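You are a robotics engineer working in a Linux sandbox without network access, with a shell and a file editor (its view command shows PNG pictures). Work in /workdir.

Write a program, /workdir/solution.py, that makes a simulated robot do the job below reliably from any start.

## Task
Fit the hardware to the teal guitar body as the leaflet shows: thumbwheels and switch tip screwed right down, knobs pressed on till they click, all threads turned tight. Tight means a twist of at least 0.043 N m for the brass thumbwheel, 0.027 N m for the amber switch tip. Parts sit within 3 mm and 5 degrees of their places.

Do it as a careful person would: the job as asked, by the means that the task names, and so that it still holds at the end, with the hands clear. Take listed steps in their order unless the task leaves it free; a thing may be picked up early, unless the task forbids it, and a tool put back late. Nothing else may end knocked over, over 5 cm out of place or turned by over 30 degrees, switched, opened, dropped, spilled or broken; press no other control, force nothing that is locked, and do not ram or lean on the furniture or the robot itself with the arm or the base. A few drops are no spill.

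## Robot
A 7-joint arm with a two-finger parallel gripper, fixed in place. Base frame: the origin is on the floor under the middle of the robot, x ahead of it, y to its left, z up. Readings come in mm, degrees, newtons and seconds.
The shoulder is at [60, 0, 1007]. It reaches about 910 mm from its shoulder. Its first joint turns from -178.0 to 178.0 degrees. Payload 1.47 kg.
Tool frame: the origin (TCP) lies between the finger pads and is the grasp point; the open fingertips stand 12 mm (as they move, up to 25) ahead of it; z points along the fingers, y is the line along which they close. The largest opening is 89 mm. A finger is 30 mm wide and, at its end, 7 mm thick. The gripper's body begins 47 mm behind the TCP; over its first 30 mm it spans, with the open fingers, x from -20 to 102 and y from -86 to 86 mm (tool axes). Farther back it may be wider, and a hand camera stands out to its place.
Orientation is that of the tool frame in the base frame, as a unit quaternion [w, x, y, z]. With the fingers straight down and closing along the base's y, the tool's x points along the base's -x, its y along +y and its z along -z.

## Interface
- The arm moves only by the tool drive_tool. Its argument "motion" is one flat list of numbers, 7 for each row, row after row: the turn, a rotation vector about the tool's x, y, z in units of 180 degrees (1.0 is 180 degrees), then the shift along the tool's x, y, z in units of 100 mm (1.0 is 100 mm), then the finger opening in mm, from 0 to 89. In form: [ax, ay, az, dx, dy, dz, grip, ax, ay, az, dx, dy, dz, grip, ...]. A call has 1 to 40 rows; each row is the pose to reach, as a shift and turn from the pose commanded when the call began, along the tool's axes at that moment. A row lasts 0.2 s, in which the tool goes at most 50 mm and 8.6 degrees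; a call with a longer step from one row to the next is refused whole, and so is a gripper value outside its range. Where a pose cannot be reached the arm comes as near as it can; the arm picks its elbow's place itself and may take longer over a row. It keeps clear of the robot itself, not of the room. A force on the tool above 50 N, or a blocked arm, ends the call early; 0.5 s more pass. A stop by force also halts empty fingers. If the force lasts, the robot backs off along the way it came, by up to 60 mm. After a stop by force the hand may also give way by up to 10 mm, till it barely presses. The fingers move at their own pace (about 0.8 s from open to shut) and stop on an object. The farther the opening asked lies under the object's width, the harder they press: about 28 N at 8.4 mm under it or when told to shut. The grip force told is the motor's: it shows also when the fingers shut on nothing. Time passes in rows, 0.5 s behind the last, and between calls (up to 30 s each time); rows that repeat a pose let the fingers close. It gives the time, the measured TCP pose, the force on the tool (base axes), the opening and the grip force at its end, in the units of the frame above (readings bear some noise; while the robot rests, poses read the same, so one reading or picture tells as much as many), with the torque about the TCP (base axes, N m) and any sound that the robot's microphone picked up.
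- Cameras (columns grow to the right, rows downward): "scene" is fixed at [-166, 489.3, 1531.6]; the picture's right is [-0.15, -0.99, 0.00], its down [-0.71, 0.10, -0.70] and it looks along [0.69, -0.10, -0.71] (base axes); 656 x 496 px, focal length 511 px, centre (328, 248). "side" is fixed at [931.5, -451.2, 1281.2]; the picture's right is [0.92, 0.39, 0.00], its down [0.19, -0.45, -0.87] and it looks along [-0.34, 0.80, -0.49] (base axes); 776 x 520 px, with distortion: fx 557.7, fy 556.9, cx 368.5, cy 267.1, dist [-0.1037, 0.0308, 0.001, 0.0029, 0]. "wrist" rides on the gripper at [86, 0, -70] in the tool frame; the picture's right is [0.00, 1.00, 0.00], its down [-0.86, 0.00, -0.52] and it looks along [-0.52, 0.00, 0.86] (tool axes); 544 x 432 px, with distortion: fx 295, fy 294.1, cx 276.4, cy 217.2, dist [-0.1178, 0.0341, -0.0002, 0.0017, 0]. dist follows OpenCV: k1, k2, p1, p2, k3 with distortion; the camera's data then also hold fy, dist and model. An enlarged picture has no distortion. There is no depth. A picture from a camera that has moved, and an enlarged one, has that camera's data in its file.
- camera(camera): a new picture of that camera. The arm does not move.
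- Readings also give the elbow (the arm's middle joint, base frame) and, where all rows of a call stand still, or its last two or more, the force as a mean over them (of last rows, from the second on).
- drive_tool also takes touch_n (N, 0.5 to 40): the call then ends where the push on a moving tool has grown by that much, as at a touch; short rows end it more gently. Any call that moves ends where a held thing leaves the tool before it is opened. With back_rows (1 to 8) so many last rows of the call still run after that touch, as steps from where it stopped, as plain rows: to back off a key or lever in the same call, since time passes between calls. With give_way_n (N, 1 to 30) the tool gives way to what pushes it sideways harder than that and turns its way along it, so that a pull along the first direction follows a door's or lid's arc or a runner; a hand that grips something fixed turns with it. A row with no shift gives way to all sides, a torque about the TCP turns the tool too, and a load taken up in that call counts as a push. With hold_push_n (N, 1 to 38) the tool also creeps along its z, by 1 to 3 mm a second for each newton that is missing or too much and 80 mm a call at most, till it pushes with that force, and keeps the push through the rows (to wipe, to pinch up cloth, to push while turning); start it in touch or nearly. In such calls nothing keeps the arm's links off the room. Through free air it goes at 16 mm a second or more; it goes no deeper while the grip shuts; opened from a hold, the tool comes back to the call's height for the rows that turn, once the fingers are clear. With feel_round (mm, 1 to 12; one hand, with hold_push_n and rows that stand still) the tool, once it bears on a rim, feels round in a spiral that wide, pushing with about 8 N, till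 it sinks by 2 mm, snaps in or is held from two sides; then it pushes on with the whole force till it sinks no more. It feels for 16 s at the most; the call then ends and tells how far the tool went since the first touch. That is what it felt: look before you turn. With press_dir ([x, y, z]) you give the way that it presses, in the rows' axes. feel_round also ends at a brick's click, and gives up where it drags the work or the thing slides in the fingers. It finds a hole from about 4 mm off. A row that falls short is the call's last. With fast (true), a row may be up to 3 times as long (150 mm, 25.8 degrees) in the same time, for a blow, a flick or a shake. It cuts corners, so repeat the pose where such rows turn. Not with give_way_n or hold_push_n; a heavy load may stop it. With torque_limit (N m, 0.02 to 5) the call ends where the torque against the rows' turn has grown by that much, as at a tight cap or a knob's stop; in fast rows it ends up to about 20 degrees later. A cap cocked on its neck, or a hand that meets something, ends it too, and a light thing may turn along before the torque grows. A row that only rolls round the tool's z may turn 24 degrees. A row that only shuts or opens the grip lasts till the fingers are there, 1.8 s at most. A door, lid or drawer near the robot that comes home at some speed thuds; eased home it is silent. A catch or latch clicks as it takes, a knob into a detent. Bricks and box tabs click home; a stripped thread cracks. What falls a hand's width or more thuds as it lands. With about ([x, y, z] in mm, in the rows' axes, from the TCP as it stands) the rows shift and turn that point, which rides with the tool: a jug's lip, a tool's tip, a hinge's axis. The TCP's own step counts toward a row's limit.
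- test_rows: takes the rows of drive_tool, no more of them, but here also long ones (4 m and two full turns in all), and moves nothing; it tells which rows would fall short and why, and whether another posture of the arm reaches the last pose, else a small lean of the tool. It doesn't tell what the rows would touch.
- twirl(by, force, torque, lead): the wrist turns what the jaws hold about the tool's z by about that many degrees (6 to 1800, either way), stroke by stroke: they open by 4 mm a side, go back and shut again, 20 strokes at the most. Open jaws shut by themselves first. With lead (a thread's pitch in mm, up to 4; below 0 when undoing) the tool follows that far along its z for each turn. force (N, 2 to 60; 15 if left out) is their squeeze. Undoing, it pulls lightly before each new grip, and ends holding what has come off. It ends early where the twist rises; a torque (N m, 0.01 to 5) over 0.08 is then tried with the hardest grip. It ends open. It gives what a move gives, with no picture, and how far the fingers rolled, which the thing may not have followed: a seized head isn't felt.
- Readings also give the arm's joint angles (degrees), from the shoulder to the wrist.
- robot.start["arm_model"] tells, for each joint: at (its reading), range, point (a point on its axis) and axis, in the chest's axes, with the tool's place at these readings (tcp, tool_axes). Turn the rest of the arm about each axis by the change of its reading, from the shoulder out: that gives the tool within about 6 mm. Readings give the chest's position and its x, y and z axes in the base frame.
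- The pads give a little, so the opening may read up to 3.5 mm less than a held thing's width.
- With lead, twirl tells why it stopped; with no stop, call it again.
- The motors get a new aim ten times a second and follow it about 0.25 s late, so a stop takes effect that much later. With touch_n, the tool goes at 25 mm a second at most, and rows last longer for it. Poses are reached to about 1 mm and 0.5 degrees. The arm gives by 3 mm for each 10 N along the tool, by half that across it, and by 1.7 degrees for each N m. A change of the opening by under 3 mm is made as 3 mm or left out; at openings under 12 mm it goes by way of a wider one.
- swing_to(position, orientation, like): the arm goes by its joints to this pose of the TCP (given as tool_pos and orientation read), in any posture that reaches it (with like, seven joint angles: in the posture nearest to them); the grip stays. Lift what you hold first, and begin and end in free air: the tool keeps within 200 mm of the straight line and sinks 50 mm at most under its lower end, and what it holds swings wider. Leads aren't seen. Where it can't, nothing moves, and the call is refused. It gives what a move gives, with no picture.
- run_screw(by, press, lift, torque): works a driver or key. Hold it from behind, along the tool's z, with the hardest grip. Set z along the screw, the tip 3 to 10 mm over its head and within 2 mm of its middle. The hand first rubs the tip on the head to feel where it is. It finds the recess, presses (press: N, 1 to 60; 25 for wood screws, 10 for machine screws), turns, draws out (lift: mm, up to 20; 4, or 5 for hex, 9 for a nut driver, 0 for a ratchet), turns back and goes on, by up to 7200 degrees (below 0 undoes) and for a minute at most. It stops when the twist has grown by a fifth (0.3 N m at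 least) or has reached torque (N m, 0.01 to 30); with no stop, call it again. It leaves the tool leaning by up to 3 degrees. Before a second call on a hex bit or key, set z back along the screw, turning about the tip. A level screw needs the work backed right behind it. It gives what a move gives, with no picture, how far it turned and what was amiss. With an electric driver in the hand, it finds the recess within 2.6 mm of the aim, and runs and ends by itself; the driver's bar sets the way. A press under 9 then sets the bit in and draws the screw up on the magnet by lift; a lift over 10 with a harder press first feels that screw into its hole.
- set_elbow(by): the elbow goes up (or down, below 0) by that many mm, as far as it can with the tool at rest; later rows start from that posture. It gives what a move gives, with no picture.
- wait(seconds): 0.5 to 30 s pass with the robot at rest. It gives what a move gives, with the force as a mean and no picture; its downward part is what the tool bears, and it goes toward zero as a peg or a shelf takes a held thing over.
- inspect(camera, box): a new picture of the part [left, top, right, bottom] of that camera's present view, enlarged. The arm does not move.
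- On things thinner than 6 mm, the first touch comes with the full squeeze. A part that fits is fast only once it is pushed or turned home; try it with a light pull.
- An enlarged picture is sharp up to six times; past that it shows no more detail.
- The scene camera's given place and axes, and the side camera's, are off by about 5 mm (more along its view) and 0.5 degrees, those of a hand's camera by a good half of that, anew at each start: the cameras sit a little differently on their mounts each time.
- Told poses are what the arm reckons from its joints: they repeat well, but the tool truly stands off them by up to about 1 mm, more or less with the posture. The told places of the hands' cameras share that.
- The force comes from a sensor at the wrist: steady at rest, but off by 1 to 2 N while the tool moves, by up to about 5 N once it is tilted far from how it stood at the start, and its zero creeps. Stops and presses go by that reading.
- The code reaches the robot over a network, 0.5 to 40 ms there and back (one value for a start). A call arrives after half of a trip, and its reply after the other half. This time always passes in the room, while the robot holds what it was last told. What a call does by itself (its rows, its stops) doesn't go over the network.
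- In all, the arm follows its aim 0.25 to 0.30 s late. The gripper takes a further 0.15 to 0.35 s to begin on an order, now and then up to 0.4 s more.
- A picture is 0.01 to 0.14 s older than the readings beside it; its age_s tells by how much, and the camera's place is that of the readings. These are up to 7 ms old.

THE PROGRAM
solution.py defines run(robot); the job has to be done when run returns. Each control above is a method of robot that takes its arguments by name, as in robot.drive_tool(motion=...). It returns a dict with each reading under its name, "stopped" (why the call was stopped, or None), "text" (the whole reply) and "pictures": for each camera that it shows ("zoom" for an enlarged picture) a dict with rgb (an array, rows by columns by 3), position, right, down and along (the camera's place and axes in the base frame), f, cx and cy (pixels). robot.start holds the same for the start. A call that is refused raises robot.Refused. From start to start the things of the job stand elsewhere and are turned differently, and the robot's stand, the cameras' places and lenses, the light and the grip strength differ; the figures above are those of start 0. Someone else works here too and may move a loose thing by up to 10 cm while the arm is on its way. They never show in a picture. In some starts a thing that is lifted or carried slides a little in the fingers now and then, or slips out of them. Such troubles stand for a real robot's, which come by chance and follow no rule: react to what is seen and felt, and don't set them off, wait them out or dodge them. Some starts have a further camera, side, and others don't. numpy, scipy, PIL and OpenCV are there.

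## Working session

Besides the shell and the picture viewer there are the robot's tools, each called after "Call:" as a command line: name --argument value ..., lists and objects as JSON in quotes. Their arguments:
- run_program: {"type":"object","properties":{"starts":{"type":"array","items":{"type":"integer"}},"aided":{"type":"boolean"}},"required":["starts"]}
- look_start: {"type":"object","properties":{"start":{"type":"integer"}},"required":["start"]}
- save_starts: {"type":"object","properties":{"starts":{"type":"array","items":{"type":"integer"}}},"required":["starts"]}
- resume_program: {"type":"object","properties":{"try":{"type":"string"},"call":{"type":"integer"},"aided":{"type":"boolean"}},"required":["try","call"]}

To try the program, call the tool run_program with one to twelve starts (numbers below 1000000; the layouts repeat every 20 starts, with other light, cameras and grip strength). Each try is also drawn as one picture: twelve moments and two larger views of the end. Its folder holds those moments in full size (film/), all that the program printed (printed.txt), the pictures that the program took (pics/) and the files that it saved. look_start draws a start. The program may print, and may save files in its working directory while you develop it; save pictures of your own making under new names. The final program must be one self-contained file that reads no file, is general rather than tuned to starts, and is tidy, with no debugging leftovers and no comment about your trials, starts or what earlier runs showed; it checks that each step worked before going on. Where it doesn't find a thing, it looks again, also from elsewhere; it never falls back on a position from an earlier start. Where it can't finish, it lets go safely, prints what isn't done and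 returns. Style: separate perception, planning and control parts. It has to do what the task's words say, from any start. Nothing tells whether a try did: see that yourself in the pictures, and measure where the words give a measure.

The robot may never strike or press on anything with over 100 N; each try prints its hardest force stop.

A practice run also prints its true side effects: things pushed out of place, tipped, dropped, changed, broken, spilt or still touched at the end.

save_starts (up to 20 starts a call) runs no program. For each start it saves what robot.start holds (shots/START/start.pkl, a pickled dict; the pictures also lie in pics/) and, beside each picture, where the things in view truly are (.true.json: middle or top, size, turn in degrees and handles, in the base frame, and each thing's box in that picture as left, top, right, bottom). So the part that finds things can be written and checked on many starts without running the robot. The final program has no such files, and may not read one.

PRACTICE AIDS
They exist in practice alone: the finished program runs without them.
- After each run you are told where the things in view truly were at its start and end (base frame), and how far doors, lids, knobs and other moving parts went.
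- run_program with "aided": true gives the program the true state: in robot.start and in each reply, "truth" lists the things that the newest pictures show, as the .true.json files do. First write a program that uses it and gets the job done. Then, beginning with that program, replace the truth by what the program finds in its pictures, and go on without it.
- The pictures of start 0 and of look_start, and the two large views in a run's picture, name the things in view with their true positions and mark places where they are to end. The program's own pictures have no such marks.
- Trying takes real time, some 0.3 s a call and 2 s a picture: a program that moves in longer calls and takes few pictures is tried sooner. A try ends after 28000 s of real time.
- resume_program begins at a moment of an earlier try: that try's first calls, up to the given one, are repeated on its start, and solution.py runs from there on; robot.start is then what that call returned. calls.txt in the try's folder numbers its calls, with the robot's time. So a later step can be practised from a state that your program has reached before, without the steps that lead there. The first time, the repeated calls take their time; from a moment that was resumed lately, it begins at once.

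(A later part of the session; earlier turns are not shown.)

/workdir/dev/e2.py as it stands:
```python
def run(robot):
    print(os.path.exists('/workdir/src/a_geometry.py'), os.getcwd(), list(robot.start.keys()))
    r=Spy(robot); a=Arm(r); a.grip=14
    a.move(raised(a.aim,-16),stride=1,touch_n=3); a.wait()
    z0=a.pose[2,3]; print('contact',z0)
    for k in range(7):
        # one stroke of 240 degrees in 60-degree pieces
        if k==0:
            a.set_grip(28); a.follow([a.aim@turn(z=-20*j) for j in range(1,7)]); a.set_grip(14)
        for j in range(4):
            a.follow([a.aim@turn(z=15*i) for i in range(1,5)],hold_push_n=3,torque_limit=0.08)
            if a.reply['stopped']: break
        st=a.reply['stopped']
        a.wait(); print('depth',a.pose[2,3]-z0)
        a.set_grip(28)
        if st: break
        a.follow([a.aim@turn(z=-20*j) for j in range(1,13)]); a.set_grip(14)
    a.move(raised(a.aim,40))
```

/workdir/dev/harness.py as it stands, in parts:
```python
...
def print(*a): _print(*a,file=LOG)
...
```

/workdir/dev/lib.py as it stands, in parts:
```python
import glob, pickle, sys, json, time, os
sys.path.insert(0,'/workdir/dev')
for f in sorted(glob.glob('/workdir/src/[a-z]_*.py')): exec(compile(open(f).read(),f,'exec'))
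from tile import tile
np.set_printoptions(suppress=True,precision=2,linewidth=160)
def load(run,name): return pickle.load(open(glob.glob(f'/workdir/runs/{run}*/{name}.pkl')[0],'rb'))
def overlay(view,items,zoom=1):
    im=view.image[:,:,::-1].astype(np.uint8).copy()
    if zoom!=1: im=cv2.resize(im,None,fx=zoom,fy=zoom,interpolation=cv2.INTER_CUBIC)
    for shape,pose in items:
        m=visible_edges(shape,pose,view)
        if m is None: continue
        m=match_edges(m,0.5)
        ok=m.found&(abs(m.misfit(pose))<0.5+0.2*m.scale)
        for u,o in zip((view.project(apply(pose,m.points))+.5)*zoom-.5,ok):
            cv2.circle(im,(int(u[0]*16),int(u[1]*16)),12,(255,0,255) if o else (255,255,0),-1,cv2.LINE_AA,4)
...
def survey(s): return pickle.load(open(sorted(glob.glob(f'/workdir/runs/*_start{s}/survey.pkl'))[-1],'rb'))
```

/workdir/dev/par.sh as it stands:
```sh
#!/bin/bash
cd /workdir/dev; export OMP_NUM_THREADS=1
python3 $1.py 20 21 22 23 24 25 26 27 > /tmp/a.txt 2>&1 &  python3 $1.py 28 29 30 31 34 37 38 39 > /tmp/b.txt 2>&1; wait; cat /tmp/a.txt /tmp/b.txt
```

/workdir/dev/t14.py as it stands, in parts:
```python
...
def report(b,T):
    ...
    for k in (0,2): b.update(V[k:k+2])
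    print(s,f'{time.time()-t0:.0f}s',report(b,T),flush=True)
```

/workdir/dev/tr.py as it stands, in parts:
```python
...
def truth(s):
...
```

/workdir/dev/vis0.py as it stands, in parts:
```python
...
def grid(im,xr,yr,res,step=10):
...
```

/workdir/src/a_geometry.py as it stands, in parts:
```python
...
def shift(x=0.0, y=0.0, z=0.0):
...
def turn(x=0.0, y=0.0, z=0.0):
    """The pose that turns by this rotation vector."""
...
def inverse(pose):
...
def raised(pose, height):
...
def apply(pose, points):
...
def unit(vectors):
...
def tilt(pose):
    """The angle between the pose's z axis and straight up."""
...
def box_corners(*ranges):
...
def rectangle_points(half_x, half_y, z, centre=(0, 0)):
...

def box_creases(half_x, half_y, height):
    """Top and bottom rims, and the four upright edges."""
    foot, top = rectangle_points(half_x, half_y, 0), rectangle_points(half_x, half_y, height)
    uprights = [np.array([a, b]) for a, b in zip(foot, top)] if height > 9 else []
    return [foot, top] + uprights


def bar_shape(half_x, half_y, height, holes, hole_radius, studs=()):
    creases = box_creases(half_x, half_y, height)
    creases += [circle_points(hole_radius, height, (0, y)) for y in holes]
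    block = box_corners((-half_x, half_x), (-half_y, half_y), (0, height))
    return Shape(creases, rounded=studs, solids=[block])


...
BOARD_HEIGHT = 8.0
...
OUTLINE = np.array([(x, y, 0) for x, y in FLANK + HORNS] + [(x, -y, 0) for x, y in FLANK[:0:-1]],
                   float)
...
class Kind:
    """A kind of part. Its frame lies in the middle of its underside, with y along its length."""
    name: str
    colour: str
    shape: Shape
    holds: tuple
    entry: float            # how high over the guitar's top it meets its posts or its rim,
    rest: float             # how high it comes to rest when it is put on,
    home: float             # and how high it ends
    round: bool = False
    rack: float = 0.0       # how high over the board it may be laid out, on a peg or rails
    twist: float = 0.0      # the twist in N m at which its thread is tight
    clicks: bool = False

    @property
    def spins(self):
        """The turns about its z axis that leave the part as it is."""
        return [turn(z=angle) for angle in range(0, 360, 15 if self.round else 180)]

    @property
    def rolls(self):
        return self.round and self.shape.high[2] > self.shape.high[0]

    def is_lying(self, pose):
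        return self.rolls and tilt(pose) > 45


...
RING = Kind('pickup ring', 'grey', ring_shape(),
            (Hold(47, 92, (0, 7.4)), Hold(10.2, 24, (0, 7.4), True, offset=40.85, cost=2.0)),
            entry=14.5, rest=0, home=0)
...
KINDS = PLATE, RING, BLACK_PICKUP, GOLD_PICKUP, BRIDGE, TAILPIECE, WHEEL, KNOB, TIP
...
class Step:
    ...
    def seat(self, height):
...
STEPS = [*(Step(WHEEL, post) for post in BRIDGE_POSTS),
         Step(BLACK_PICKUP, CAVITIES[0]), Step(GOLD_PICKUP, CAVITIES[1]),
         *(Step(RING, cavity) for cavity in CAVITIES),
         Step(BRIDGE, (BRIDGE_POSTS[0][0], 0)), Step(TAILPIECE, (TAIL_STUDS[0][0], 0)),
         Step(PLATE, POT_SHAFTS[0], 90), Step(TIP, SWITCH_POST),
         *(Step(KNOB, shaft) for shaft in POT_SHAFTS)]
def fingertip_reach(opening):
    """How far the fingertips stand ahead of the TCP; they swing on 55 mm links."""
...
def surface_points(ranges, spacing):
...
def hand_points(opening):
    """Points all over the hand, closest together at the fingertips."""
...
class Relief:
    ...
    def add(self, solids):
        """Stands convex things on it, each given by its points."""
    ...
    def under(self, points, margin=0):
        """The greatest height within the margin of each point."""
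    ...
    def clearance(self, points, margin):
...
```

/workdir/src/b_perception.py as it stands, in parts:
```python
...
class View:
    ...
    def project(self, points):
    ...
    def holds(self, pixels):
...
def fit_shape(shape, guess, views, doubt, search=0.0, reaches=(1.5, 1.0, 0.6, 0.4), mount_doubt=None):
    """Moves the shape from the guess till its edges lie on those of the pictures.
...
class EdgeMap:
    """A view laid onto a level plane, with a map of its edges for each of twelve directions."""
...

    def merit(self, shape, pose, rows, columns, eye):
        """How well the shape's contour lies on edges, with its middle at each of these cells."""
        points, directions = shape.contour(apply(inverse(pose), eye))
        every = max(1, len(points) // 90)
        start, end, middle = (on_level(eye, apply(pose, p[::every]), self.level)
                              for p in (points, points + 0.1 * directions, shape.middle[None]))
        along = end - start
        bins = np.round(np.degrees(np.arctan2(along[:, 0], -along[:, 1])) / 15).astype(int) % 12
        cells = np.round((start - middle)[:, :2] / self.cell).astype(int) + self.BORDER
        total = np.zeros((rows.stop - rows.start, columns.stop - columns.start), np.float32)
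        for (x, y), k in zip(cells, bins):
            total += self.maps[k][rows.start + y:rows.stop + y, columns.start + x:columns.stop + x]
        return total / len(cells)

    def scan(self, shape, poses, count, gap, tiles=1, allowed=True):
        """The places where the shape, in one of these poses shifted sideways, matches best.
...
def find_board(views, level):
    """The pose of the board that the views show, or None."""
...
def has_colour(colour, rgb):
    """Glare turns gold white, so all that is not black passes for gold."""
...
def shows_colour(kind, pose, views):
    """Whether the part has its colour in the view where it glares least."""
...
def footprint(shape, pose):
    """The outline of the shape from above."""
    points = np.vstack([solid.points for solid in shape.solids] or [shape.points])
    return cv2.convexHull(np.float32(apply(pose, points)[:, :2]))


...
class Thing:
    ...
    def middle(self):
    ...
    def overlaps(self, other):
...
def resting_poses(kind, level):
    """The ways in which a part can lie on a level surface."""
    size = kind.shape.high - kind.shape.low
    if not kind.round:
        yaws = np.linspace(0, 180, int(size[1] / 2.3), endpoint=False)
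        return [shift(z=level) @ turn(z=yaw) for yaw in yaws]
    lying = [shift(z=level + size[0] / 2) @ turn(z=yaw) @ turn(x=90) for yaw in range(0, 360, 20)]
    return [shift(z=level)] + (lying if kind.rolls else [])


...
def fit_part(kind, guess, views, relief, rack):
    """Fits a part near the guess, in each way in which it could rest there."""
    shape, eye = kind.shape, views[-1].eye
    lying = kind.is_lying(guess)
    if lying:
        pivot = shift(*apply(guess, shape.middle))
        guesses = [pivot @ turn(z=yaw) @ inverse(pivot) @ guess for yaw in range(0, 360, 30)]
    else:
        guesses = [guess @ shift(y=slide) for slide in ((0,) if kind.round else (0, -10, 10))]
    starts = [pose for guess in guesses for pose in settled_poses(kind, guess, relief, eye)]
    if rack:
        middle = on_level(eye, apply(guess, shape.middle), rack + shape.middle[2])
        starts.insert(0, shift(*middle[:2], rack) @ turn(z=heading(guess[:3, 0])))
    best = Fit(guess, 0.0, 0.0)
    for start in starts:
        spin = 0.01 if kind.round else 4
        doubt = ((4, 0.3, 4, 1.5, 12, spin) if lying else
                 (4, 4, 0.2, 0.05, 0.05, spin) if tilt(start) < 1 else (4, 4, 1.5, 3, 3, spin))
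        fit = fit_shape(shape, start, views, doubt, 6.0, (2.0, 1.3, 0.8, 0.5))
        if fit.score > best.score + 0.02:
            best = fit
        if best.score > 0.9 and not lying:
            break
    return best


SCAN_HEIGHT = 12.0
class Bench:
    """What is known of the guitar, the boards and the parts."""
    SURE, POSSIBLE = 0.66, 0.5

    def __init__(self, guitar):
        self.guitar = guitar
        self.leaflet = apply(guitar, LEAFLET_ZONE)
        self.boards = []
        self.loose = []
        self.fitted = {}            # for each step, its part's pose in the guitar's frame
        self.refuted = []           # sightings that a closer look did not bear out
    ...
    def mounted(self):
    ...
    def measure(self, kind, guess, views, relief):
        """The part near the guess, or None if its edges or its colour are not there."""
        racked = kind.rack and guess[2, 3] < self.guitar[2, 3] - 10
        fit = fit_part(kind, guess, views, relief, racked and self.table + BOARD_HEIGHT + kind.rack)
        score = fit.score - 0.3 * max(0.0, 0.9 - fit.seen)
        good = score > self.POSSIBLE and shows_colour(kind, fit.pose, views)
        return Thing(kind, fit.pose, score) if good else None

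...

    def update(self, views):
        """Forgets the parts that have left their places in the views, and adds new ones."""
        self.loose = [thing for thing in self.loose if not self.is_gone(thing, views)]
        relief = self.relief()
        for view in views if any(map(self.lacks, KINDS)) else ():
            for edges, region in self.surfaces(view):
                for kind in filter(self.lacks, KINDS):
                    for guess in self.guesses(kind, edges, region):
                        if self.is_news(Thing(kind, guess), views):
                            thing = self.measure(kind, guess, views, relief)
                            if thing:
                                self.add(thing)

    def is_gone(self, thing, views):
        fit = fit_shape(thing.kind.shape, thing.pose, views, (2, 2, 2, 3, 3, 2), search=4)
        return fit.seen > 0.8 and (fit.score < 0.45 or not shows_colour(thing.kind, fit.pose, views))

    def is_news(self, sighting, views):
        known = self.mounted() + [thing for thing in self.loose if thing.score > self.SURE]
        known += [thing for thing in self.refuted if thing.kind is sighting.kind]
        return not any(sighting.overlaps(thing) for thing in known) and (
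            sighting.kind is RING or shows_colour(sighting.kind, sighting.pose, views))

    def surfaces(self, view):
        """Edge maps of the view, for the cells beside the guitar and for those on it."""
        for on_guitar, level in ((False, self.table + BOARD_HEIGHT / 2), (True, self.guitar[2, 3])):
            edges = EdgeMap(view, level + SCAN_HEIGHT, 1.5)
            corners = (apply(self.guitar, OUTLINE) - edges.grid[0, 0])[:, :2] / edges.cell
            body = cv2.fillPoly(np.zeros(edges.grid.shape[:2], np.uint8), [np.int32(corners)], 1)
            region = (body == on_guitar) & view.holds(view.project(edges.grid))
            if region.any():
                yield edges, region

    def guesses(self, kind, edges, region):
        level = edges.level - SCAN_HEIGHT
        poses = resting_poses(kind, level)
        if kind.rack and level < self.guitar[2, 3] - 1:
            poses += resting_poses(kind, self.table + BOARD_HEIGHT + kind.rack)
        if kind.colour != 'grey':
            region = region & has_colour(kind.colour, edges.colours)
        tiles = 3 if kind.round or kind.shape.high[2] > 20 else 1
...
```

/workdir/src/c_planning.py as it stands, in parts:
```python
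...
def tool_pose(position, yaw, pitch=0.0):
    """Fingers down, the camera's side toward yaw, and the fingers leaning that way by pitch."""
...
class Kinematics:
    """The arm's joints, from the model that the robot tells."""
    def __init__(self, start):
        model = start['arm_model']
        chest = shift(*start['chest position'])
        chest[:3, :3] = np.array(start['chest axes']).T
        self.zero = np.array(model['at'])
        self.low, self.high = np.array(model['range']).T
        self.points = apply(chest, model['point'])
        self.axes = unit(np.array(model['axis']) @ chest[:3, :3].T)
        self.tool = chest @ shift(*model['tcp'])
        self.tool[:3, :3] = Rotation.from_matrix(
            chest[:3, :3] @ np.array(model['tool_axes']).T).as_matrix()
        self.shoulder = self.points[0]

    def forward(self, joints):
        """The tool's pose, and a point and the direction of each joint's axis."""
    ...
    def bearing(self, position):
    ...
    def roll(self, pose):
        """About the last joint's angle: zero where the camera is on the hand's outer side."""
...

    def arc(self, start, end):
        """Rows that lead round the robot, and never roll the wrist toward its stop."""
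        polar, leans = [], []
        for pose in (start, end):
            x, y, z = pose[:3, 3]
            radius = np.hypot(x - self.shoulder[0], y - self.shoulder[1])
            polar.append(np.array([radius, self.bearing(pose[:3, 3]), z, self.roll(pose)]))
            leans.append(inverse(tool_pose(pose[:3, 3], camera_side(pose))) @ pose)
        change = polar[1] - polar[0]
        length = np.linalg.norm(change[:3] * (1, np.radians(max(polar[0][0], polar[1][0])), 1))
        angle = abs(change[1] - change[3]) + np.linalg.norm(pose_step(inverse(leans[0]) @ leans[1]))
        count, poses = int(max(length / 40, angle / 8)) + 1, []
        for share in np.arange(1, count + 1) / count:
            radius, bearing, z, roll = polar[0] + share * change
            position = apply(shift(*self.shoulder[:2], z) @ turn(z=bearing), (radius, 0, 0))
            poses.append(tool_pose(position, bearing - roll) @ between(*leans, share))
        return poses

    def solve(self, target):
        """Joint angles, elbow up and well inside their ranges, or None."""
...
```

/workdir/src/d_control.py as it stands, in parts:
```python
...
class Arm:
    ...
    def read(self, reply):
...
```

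View /workdir/view/t.png

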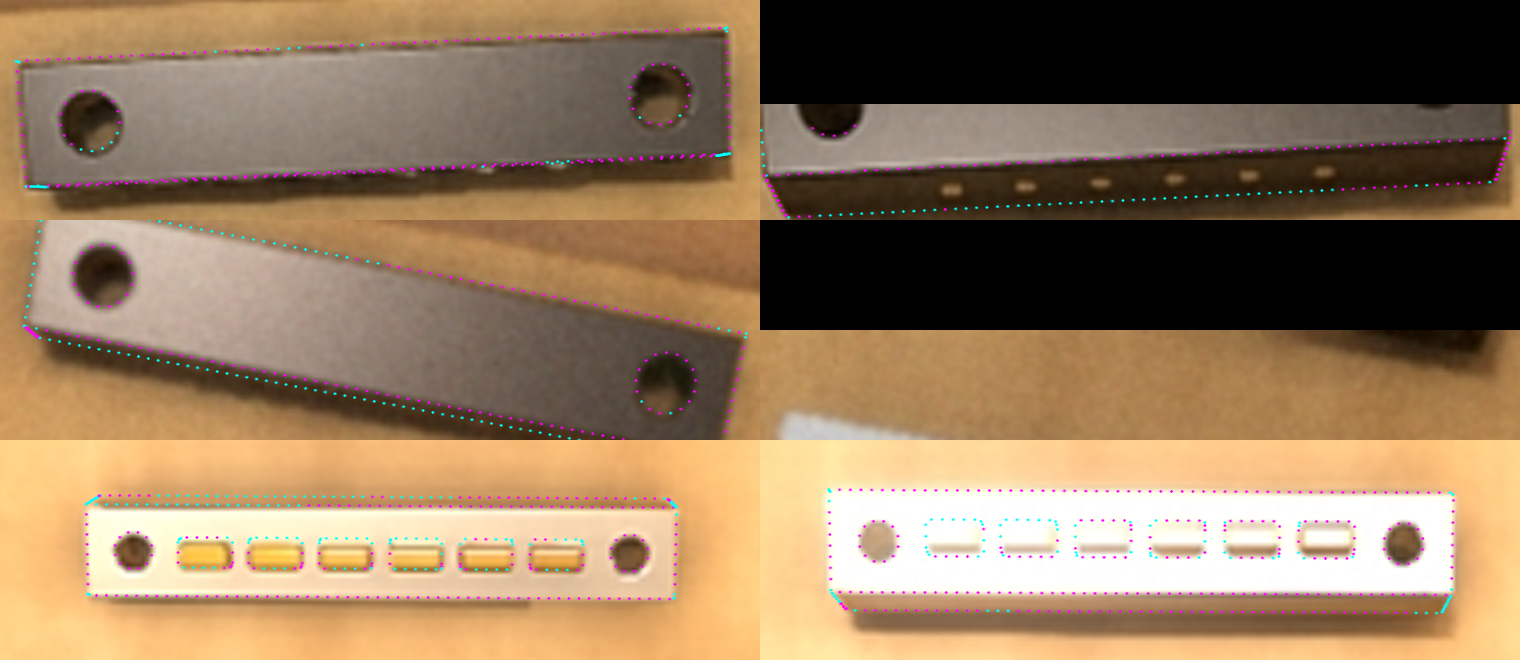

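```bash
cd /workdir && python3 - <<'E'
p='src/a_geometry.py'; s=open(p).read()
a=s.index('def box_creases'); b=s.index('def bar_shape')
s=s[:a]+'''def box_creases(half_x, half_y, height):
    return [rectangle_points(half_x, half_y, z) for z in (0, height)]


'''+s[b:]
open(p,'w').write(s)
p='src/b_perception.py'; s=open(p).read()
a=s.index("    lying = kind.is_lying(guess)\n    if lying:"); b=s.index("    starts = [pose for guess in guesses")
s=s[:a]+'''    if kind.rolls:
        stances = resting_poses(kind, 0)
        guesses = [shift(*apply(guess, shape.middle) - apply(pose, shape.middle)) @ pose for pose in stances]
    else:
        guesses = [guess @ shift(y=slide) for slide in ((0,) if kind.round else (0, -10, 10))]
'''+s[b:]
s=s.replace("doubt = ((4, 0.3, 4, 1.5, 12, spin) if lying else","doubt = ((4, 0.3, 4, 1.5, 12, spin) if kind.is_lying(start) else")
s=s.replace("if best.score > 0.9 and not lying:","if best.score > 0.9 and not kind.is_lying(start):")
s=s.replace("for yaw in range(0, 360, 20)]\n    return [shift(z=level)]","for yaw in range(0, 360, 24)]\n    return [shift(z=level)]")
a=s.index("    def update(self, views)")
s=s[:a]+'''    def update(self, views):
        """Forgets the parts that have left their places in the views, and adds new ones."""
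        self.loose = [thing for thing in self.loose if not self.is_gone(thing, views)]
        relief = self.relief()
        for view, on_guitar in itertools.product(views, (False, True)):
            kinds = list(filter(self.lacks, KINDS))
            level = self.guitar[2, 3] if on_guitar else self.table + BOARD_HEIGHT / 2
            edges = EdgeMap(view, level + SCAN_HEIGHT, 1.5) if kinds else None
            for kind in filter(self.lacks, kinds):
                for guess in self.guesses(kind, edges, on_guitar):
                    if self.is_news(Thing(kind, guess), views):
                        thing = self.measure(kind, guess, views, relief)
                        if thing:
                            self.add(thing)

    def is_gone(self, thing, views):
        fit = fit_shape(thing.kind.shape, thing.pose, views, (2, 2, 1, 1, 1, 2), search=4)
        return fit.seen > 0.8 and (fit.score < thing.kind.least_score - 0.1
                                   or not shows_colour(thing.kind, fit.pose, views))

    def known(self):
        return self.mounted() + [thing for thing in self.loose if thing.score > self.SURE]

    def is_news(self, sighting, views):
        known = self.known() + [thing for thing in self.refuted if thing.kind is sighting.kind]
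        return not any(sighting.overlaps(thing) for thing in known) and (
            sighting.kind is RING or shows_colour(sighting.kind, sighting.pose, views))

    def guesses(self, kind, edges, on_guitar):
        """Poses at which the map may show a part of this kind, on the guitar or beside it."""
        region = edges.view.holds(edges.view.project(edges.grid))
        region &= edges.covered([apply(self.guitar, OUTLINE)]) == on_guitar
        region &= ~edges.covered([footprint(thing.kind.shape, thing.pose) for thing in self.known()])
        if kind.colour != 'grey':
            region &= has_colour(kind.colour, edges.colours)
        if not region.any():
            return []
        poses = resting_poses(kind, edges.level - SCAN_HEIGHT)
        if kind.rack and not on_guitar:
            poses += resting_poses(kind, self.table + BOARD_HEIGHT + kind.rack)
        tiles = 3 if kind.round or kind.shape.high[2] > 20 else 1
        return edges.scan(kind.shape, poses, 4, max(12, kind.shape.high[1] / 2), tiles, region)
'''
s=s.replace("SURE, POSSIBLE = 0.66, 0.5","SURE = 0.66")
s=s.replace("score > self.POSSIBLE","score > kind.least_score")
s=s.replace('''    return cv2.convexHull(np.float32(apply(pose, points)[:, :2]))''','''    return cv2.convexHull(np.float32(apply(pose, points)[:, :2]))[:, 0]''')
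s=s.replace('''    def merit(self, shape, pose, rows, columns, eye):''','''    def covered(self, outlines):
        """Which cells lie within the outlines."""
        cells = np.zeros(self.grid.shape[:2], np.uint8)
        for outline in outlines:
            cv2.fillPoly(cells, [np.int32((outline[:, :2] - self.grid[0, 0, :2]) / self.cell)], 1)
        return cells > 0

    def merit(self, shape, pose, rows, columns, eye):''')
open(p,'w').write(s)
p='src/a_geometry.py'; s=open(p).read()
s=s.replace('''    def is_lying(self, pose):''','''    @property
    def least_score(self):
        """How much of its outline has to show; less where its colour gives it away."""
        return 0.4 if self.colour == 'black' else 0.52

    def is_lying(self, pose):''')
open(p,'w').write(s)

p='src/c_planning.py'; s=open(p).read()
s=s.replace('''    def arc(self, start, end):
        """Rows that lead''','''    def arc(self, start, end, stride=40.0):
        """Rows that lead''').replace("int(max(length / 40, angle / 8)) + 1","int(max(length, 5 * angle) / stride) + 1")
s=s.replace("        self.shoulder = self.points[0]\n","        self.shoulder = self.points[0]\n        self.postures = {}\n")
s+='''
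    def strain(self, pose):
        """A cost that grows as the wrist nears its stops; infinite out of reach."""
        key = tuple(np.round(np.r_[pose[:3, 3] / 12, pose[:3, 1:3].ravel() * 12]))
        if key not in self.postures:
            self.postures[key] = self.solve(pose) if abs(self.roll(pose)) < 140 else None
        joints = self.postures[key]
        if joints is None or abs(joints[4]) > 75 or abs(joints[6]) > 145:
            return np.inf
        return 0.4 * (joints[6] / 140) ** 2 + 0.4 * (joints[4] / 75) ** 2


@dataclass
class Grasp:
    tool: np.ndarray    # the tool's pose in the part's frame
    width: float
    cost: float = 0.0


def pad_contact(tool, width, face):
    """The points of a face that the pad covers."""
    x, _, z = apply(inverse(tool), face).T
    end = fingertip_reach(width) - 1.1
    return face[(abs(x) < 14) & (z < end) & (z > end - 28)]


def hold_grasps(hold, is_round):
    """The ways to close the fingers on a pair of faces: leaning, deep or shallow, off the middle."""
    frame = turn(z=90 * hold.lengthwise) @ shift(x=hold.offset)
    heights = np.arange(hold.heights[0] + 0.25, hold.heights[1], 0.5)
    face = box_corners((0,), np.arange(1 - hold.length / 2, hold.length / 2), heights)
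    strip = box_corners((0,), np.arange(-60, 61, 2), heights)
    floors = np.arange(-3, hold.heights[1] - 1, 0.5 if hold.heights[1] < 8 else 1.5)
    slides = (0, -3, 3, -6, 6, -9, 9) if is_round else np.array([0, -1, 1, -2, 2]) * hold.length / 8
    for pitch in (0, -15, 15, -30, 30, -42, 42, -55, 55):
        lean = tool_pose((0, 0, 0), 90, pitch)
        lowest = apply(lean, box_corners((-15, 15), (0,), (fingertip_reach(hold.width),)))[:, 2].min()
        for floor in floors:
            tool = raised(lean, floor - lowest)
            covered = pad_contact(tool, hold.width, strip)
            for slide in slides if len(covered) else ():
                slid = shift(y=slide - covered[:, 1].mean()) @ tool
                contact = pad_contact(slid, hold.width, face)
                length, height = np.ptp(contact, axis=0)[1:] + 0.5 if len(contact) else (0, 0)
                if height > 0.4 and (is_round or length > 5):
                    cost = 4 / min(height, 12) + (0 if is_round else 6 / length)
                    cost += abs(slide) / 25 + abs(pitch) / 60 + hold.cost
                    yield Grasp(frame @ slid, hold.width, cost)


@lru_cache(maxsize=None)
def grasps(kind):
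    return sorted((grasp for hold in kind.holds for grasp in hold_grasps(hold, kind.round)),
                  key=lambda grasp: grasp.cost)


def way_up(tool):
    """The steepest direction in which the hand can move with its pads in their planes."""
    return unit(np.array([0, 0, 1]) - tool[:3, 1] * tool[2, 1])


@dataclass
class Stance:
    """The hand round a part."""
    part: np.ndarray
    tool: np.ndarray
    opening: float
    clearance: float    # of the fingertips, over what lies under them
    cost: float


@dataclass
class Transfer:
    grasp: Grasp
    take: Stance
    put: Stance
    staged: bool = False    # the part is only laid down, to be taken again another way

    @property
    def cost(self):
        return self.grasp.cost + self.take.cost + self.put.cost


class Planner:
    """Finds poses of the hand that are in reach and clear of the relief."""
    SLACK = 1.5     # a part may be let go this far over where it comes to rest
    STAGES = (-135, 95), (-60, 105), (110, -90), (120, 90)     # free spots on the guitar's top

    def __init__(self, kinematics, relief):
        self.kinematics, self.relief = kinematics, relief

    def stance(self, part, grasp):
        """The hand at the part with as much room as there is; reach is not checked."""
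        tool = part @ grasp.tool
        slope = abs(tool[2, 1])
        closed = self.relief.clearance(apply(tool, hand_points(round(grasp.width))), 1)
        if slope > 0.6 or closed < 0.2:
            return None
        way = [shift(*way_up(tool) * height) @ tool for height in ((0, 12, 24) if slope > 0.1 else (0,))]
        stances = []
        for spare, margin, cost in ((12, 3, 0.0), (8, 2, 0.3), (5, 1, 0.8)):
            opening = min(89, round(grasp.width + spare))
            room = min(closed, *(self.relief.clearance(apply(pose, hand_points(opening)), margin)
                                 for pose in way))
            if room >= 0.2:
                stances.append(Stance(part, tool, opening, room, cost + slope + 0.6 * max(0, 1.5 - room)))
        return min(stances, key=lambda stance: stance.cost, default=None)

    def best_stance(self, parts, grasp, limit=np.inf):
        """The cheapest stance under the limit, for a part in any of these poses."""
        best = None
        for part in sorted(parts, key=lambda part: abs(self.kinematics.roll(part @ grasp.tool))):
            stance = self.stance(part, grasp)
            if stance and stance.cost < limit:
                stance.cost += self.kinematics.strain(raised(stance.tool, 60))
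                if stance.cost < limit:
                    best, limit = stance, stance.cost
        return best

    def goals(self, kind, pose):
        return [raised(pose, self.SLACK) @ spin for spin in kind.spins]

    def transfer(self, kind, start, goal):
        """The best way to take a part at the start and to put it at the goal, or None."""
        starts, goals = [start @ spin for spin in kind.spins], self.goals(kind, goal)
        best, limit = None, 12.0
        for grasp in itertools.takewhile(lambda grasp: grasp.cost < limit, grasps(kind)):
            take = self.best_stance(starts, grasp, limit - grasp.cost)
            put = take and self.best_stance(goals, grasp, limit - grasp.cost - take.cost)
            if put:
                best = Transfer(grasp, take, put)
                limit = best.cost - 0.1
        return best

    def stages(self, kind, start, guitar):
        """Poses on the guitar's top in which a part could be laid down on its way."""
        for spot in self.STAGES:
            place = guitar @ shift(*spot)
            poses = [place, place @ turn(z=90)]
            if kind.is_lying(start):
                yaw = self.kinematics.bearing(place[:3, 3]) - 90
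                poses = [shift(*place[:3, 3]) @ turn(z=yaw + off) @ shift(z=kind.shape.high[0]) @ turn(x=90)
                         for off in (0, -40, 40)]
            for pose in poses:
                points = apply(pose, surface_points(list(zip(kind.shape.low, kind.shape.high)), 3))
                if np.ptp(self.relief.under(points, 6)) == 0:
                    yield pose

    def route(self, thing, seat, guitar):
        """The transfer to the seat or else to a stage from which there is one; None if neither."""
        direct = self.transfer(thing.kind, thing.pose, seat)
        if direct:
            return direct
        for stage in self.stages(thing.kind, thing.pose, guitar):
            first = self.transfer(thing.kind, stage, seat) and self.transfer(thing.kind, thing.pose, stage)
            if first:
                first.staged = True
                return first
        return None

    def viewpoint(self, mount, point, distance, pitches=(31, 20, 40, 10, 50, 0), turns=(0, 30, -30)):
        """A pose of the tool from which its camera has the point in the middle, or None."""
        for turned, pitch in itertools.product(turns, pitches):
            pose = tool_pose((0, 0, 0), self.kinematics.bearing(point) + turned, pitch)
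            pose = shift(*point - apply(pose @ mount, (0, 0, distance))) @ pose
            pose = raised(pose, max(0, 15 - self.relief.clearance(apply(pose, hand_points(89)), 3)))
            if self.kinematics.strain(pose) < np.inf:
                return pose
        return None

    def safe_height(self, start, end, points):
        """How high the tool has to travel for these points of its frame to clear everything."""
        return max(pose[2, 3] + 10 - self.relief.clearance(apply(pose, points), 6)
                   for pose in [start] + self.kinematics.arc(start, end, 10))
'''
open(p,'w').write(s)
E
cat > dev/t21.py <<'E'
from t14 import *
for s in map(int,sys.argv[1:]):
    d=survey(s); T=truth(s%20); b=Bench(d['G']); t0=time.time(); V=[view(vd,d['error']) for vd in d['survey']]
    b.boards=[find_board(V[k:k+2],b.table) for k in (0,2)]
    for k in (0,2): b.update(V[k:k+2])
    print(s,f'{time.time()-t0:.0f}s',[r for r in report(b,T) if 'e[' not in r],flush=True)
    pickle.dump((b.guitar,b.boards,[(KINDS.index(t.kind),t.pose,t.score) for t in b.loose]),open(f'/tmp/bench{s}.pkl','wb'))
E
dev/par.sh t21
cat > dev/t22.py <<'E'
from lib import *
kin=Kinematics(pickle.load(open('/workdir/shots/0/start.pkl','rb')))
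for s in map(int,sys.argv[1:]):
    G,boards,L=pickle.load(open(f'/tmp/bench{s}.pkl','rb')); b=Bench(G); b.boards=boards; b.loose=[Thing(KINDS[k],p,sc) for k,p,sc in L]; out=[]
    for st in STEPS:
        t=b.best(st.kind)
        if t is None: out.append('none'); continue
        b.loose.remove(t); t0=time.time(); r=Planner(kin,b.relief(b.loose)).route(t,G@st.seat(st.kind.rest),G); b.fitted[st]=st.seat(st.kind.home)
        n=st.kind.name.split()[-1][:4]
        if r is None: out.append(n+' NOPLAN'); continue
        if r.cost>1.9 or r.staged or time.time()-t0>2 or s==24:
            lo=apply(r.grasp.tool,box_corners((-15,15),(0,),(fingertip_reach(r.grasp.width),)))[:,2].min()
            out.append(f"{n}{' STAGED'*r.staged} w{r.grasp.width:.0f} f{lo:.1f} c{r.cost:.1f} o{r.take.opening}/{r.put.opening} p{180-tilt(r.take.tool):.0f}/{180-tilt(r.put.tool):.0f} r{kin.roll(r.take.tool):.0f}/{kin.roll(r.put.tool):.0f} {time.time()-t0:.0f}s")
    print(s,' | '.join(out),flush=True)
E
dev/par.sh t22
```

```text
20 15s []
21 12s []
22 14s []
23 18s []
24 13s []
25 19s []
26 15s []
27 18s ['FALSE knob 0.41 [726. 315. 750.]']
28 16s []
29 13s []
30 17s []
31 16s []
34 17s []
37 15s ['FALSE knob 0.40 [648. 153. 792.]']
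38 16s ['FALSE knob 0.45 [709. 345. 750.]']
39 16s []
20 pick w70 f12.0 c2.5 o82/82 p42/42 r-25/-103 2s | ring STAGED w10 f0.0 c3.5 o22/22 p15/15 r-1/-83 2s | plat w32 f-1.0 c2.4 o44/44 p0/0 r-66/-86 0s
21 plat w32 f-1.0 c2.3 o44/44 p0/0 r-35/-75 0s | tip NOPLAN
22 plat w32 f-1.0 c2.3 o44/44 p0/0 r-45/-68 0s | tip NOPLAN
23 plat w32 f-1.0 c2.4 o44/44 p0/0 r-50/-87 0s
24 thum w20 f-3.0 c0.8 o32/32 p0/0 r5/5 0s | thum w20 f-3.0 c0.8 o32/32 p0/0 r-5/3 0s | pick w38 f12.0 c0.6 o50/50 p0/0 r-44/-19 0s | pick w38 f12.0 c0.6 o50/50 p0/0 r-18/-30 0s | ring w47 f0.0 c1.0 o59/59 p7/0 r72/-19 0s | ring w47 f1.5 c1.1 o59/59 p0/0 r-53/-30 0s | brid w14 f1.5 c0.8 o26/26 p0/0 r-65/-11 0s | tail w18 f1.5 c0.7 o30/30 p0/0 r-67/-3 0s | plat w32 f-1.0 c2.4 o44/44 p0/0 r-55/81 0s | tip w12 f1.5 c0.4 o24/24 p0/0 r-4/-5 0s | knob w20 f1.5 c0.4 o32/32 p0/0 r3/6 0s | knob w20 f1.5 c0.3 o32/32 p0/0 r-5/2 0s
25 plat w32 f-1.0 c2.5 o44/44 p0/0 r-65/84 0s | tip NOPLAN
26 tail NOPLAN | plat w32 f-1.0 c2.4 o44/44 p0/0 r-73/84 0s | tip NOPLAN
27 plat w32 f-1.0 c2.4 o44/44 p0/0 r-66/-87 0s
28 plat w32 f-1.0 c2.4 o44/44 p0/0 r-57/84 0s | tip NOPLAN
29 plat w32 f-1.0 c2.4 o44/44 p0/0 r-49/-79 0s
30 plat w32 f-1.0 c2.3 o44/44 p0/0 r-49/-79 0s
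31 plat w32 f-1.0 c2.4 o44/44 p0/0 r-48/-87 0s
34 plat w32 f-1.0 c2.4 o44/44 p0/0 r-63/86 0s
37 plat w32 f-1.0 c2.4 o44/44 p0/0 r-54/-85 0s | knob NOPLAN
38 plat w32 f-1.0 c2.4 o44/44 p0/0 r-53/-80 0s | knob NOPLAN
39 plat w32 f-1.0 c2.3 o44/44 p0/0 r-49/-76 0s | tip NOPLAN
```

```bash
cd /workdir && python3 - <<'E'
p='src/c_planning.py'; s=open(p).read()
s=s.replace("def hold_grasps(hold, is_round):","def hold_grasps(kind, hold):")
s=s.replace('''    slides = (0, -3, 3, -6, 6, -9, 9) if is_round else np.array([0, -1, 1, -2, 2]) * hold.length / 8
    for pitch in (0, -15, 15, -30, 30, -42, 42, -55, 55):''','''    slides = np.arange(-12, 13, 1.5) if kind.round else np.arange(-2, 3) * hold.length / 8
    pitches = (15, 30, 42, 55) + ((70, 90) if kind.rolls else ())
    for pitch in (0, *pitches, *(-angle for angle in pitches)):''')
s=s.replace("(is_round or length > 5)","(kind.round or length > 5)").replace("(0 if is_round else","(0 if kind.round else").replace("hold_grasps(hold, kind.round)","hold_grasps(kind, hold)")
s=s.replace('''        closed = self.relief.clearance(apply(tool, hand_points(round(grasp.width))), 1)
        if slope > 0.6 or closed < 0.2:
            return None
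''','''        if slope > 0.6 or tool[2, 2] > -0.4:
            return None
        closed = self.relief.clearance(apply(tool, hand_points(round(grasp.width))), 1)
        if closed < 0.2:
            return None
''')
s=s.replace('''                stances.append(Stance(part, tool, opening, room, cost + slope + 0.6 * max(0, 1.5 - room)))''',
'''                cost += 3 * slope + 0.5 * max(0, 1.5 - room) + 0.08 * max(0, 4.5 - room)
                stances.append(Stance(part, tool, opening, room, cost))''')
open(p,'w').write(s)
E
cat > dev/t23.py <<'E'
from lib import *
kin=Kinematics(pickle.load(open('/workdir/shots/0/start.pkl','rb')))
for s,k in ((21,9),(37,11),(26,7)):
    G,boards,L=pickle.load(open(f'/tmp/bench{s}.pkl','rb')); b=Bench(G); b.boards=boards; b.loose=[Thing(KINDS[j],p,sc) for j,p,sc in L]
    for st in STEPS[:k]: b.loose.remove(b.best(st.kind)); b.fitted[st]=st.seat(st.kind.home)
    st=STEPS[k]; t=b.best(st.kind); b.loose.remove(t); P=Planner(kin,b.relief(b.loose)); K=st.kind
    print(s,K.name,(inverse(G)@t.pose).round(2)[:3],len(grasps(K)))
    import collections; C=collections.Counter(); t0=time.time()
    for g in grasps(K):
        pitch=round(np.degrees(np.arctan2(g.tool[1,2],-g.tool[2,2])))
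        A=[x for x in (P.stance(t.pose@sp,g) for sp in K.spins) if x]; a=any(kin.strain(raised(x.tool,60))<9 for x in A)
        B=[x for x in (P.stance(q,g) for q in P.goals(K,G@st.seat(K.rest))[::3 if K.round else 1]) if x]; bb=any(kin.strain(raised(x.tool,60))<9 for x in B)
        for n,v in (('takefree',A),('takeik',a),('putfree',B),('putik',bb),('bothfree',A and B),('both',a and bb)):
            if v: C[pitch,n]+=1
    for p in sorted({p for p,_ in C}): print('  ',p,{n:c for (q,n),c in C.items() if q==p})
    print(time.time()-t0,len(list(P.stages(K,t.pose,G))))
E
cd dev; python3 t23.py
```

```text
21 switch tip [[  -0.1     0.     -1.   -234.36]
 [  -1.     -0.      0.1   -33.21]
 [  -0.      1.      0.    -28.5 ]] 1803
   -90 {'takefree': 22, 'takeik': 22}
   -55 {'putfree': 112}
   -42 {'putfree': 111, 'putik': 111}
   -30 {'putfree': 119, 'putik': 119}
   -15 {'putfree': 145, 'putik': 145}
   0 {'putfree': 187, 'putik': 187}
   15 {'putfree': 145, 'putik': 145}
   30 {'putfree': 119, 'putik': 119}
   42 {'putfree': 111, 'putik': 111}
   55 {'putfree': 112}
   90 {'takefree': 22, 'takeik': 22}
3.9604294300079346 12
37 knob [[  -0.07   -0.01   -1.   -402.22]
 [  -1.      0.      0.07  -25.13]
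 [   0.      1.     -0.01  -31.97]] 1799
   -90 {'takefree': 44, 'takeik': 44}
   -70 {'takefree': 9}
   -55 {'putfree': 112, 'putik': 112, 'takefree': 2, 'bothfree': 2}
   -42 {'putfree': 110, 'putik': 110, 'takefree': 2, 'bothfree': 2}
   -30 {'putfree': 118, 'putik': 118, 'takefree': 4, 'bothfree': 4}
   -15 {'putfree': 145, 'putik': 145}
   0 {'putfree': 187, 'putik': 187}
   15 {'putfree': 145, 'putik': 145}
   30 {'putfree': 118, 'putik': 118}
   42 {'putfree': 110, 'putik': 110}
   55 {'putfree': 112, 'putik': 112, 'takefree': 2, 'takeik': 2, 'bothfree': 2, 'both': 2}
   70 {'takefree': 9, 'takeik': 9}
   90 {'takefree': 44, 'takeik': 44}
3.6844921112060547 12
26 tailpiece [[  -0.94   -0.05    0.33 -234.32]
 [   0.06   -1.      0.04   68.51]
 [   0.33    0.06    0.94  -38.43]] 384
   -42 {'putfree': 31, 'putik': 8}
   -30 {'putfree': 42, 'putik': 42}
   -15 {'putfree': 45, 'putik': 45}
   0 {'putfree': 50, 'putik': 50}
   15 {'putfree': 45, 'putik': 45}
   30 {'putfree': 42, 'putik': 42}
   42 {'putfree': 40, 'putik': 40}
   55 {'putfree': 40, 'putik': 40}
0.34608912467956543 6
```

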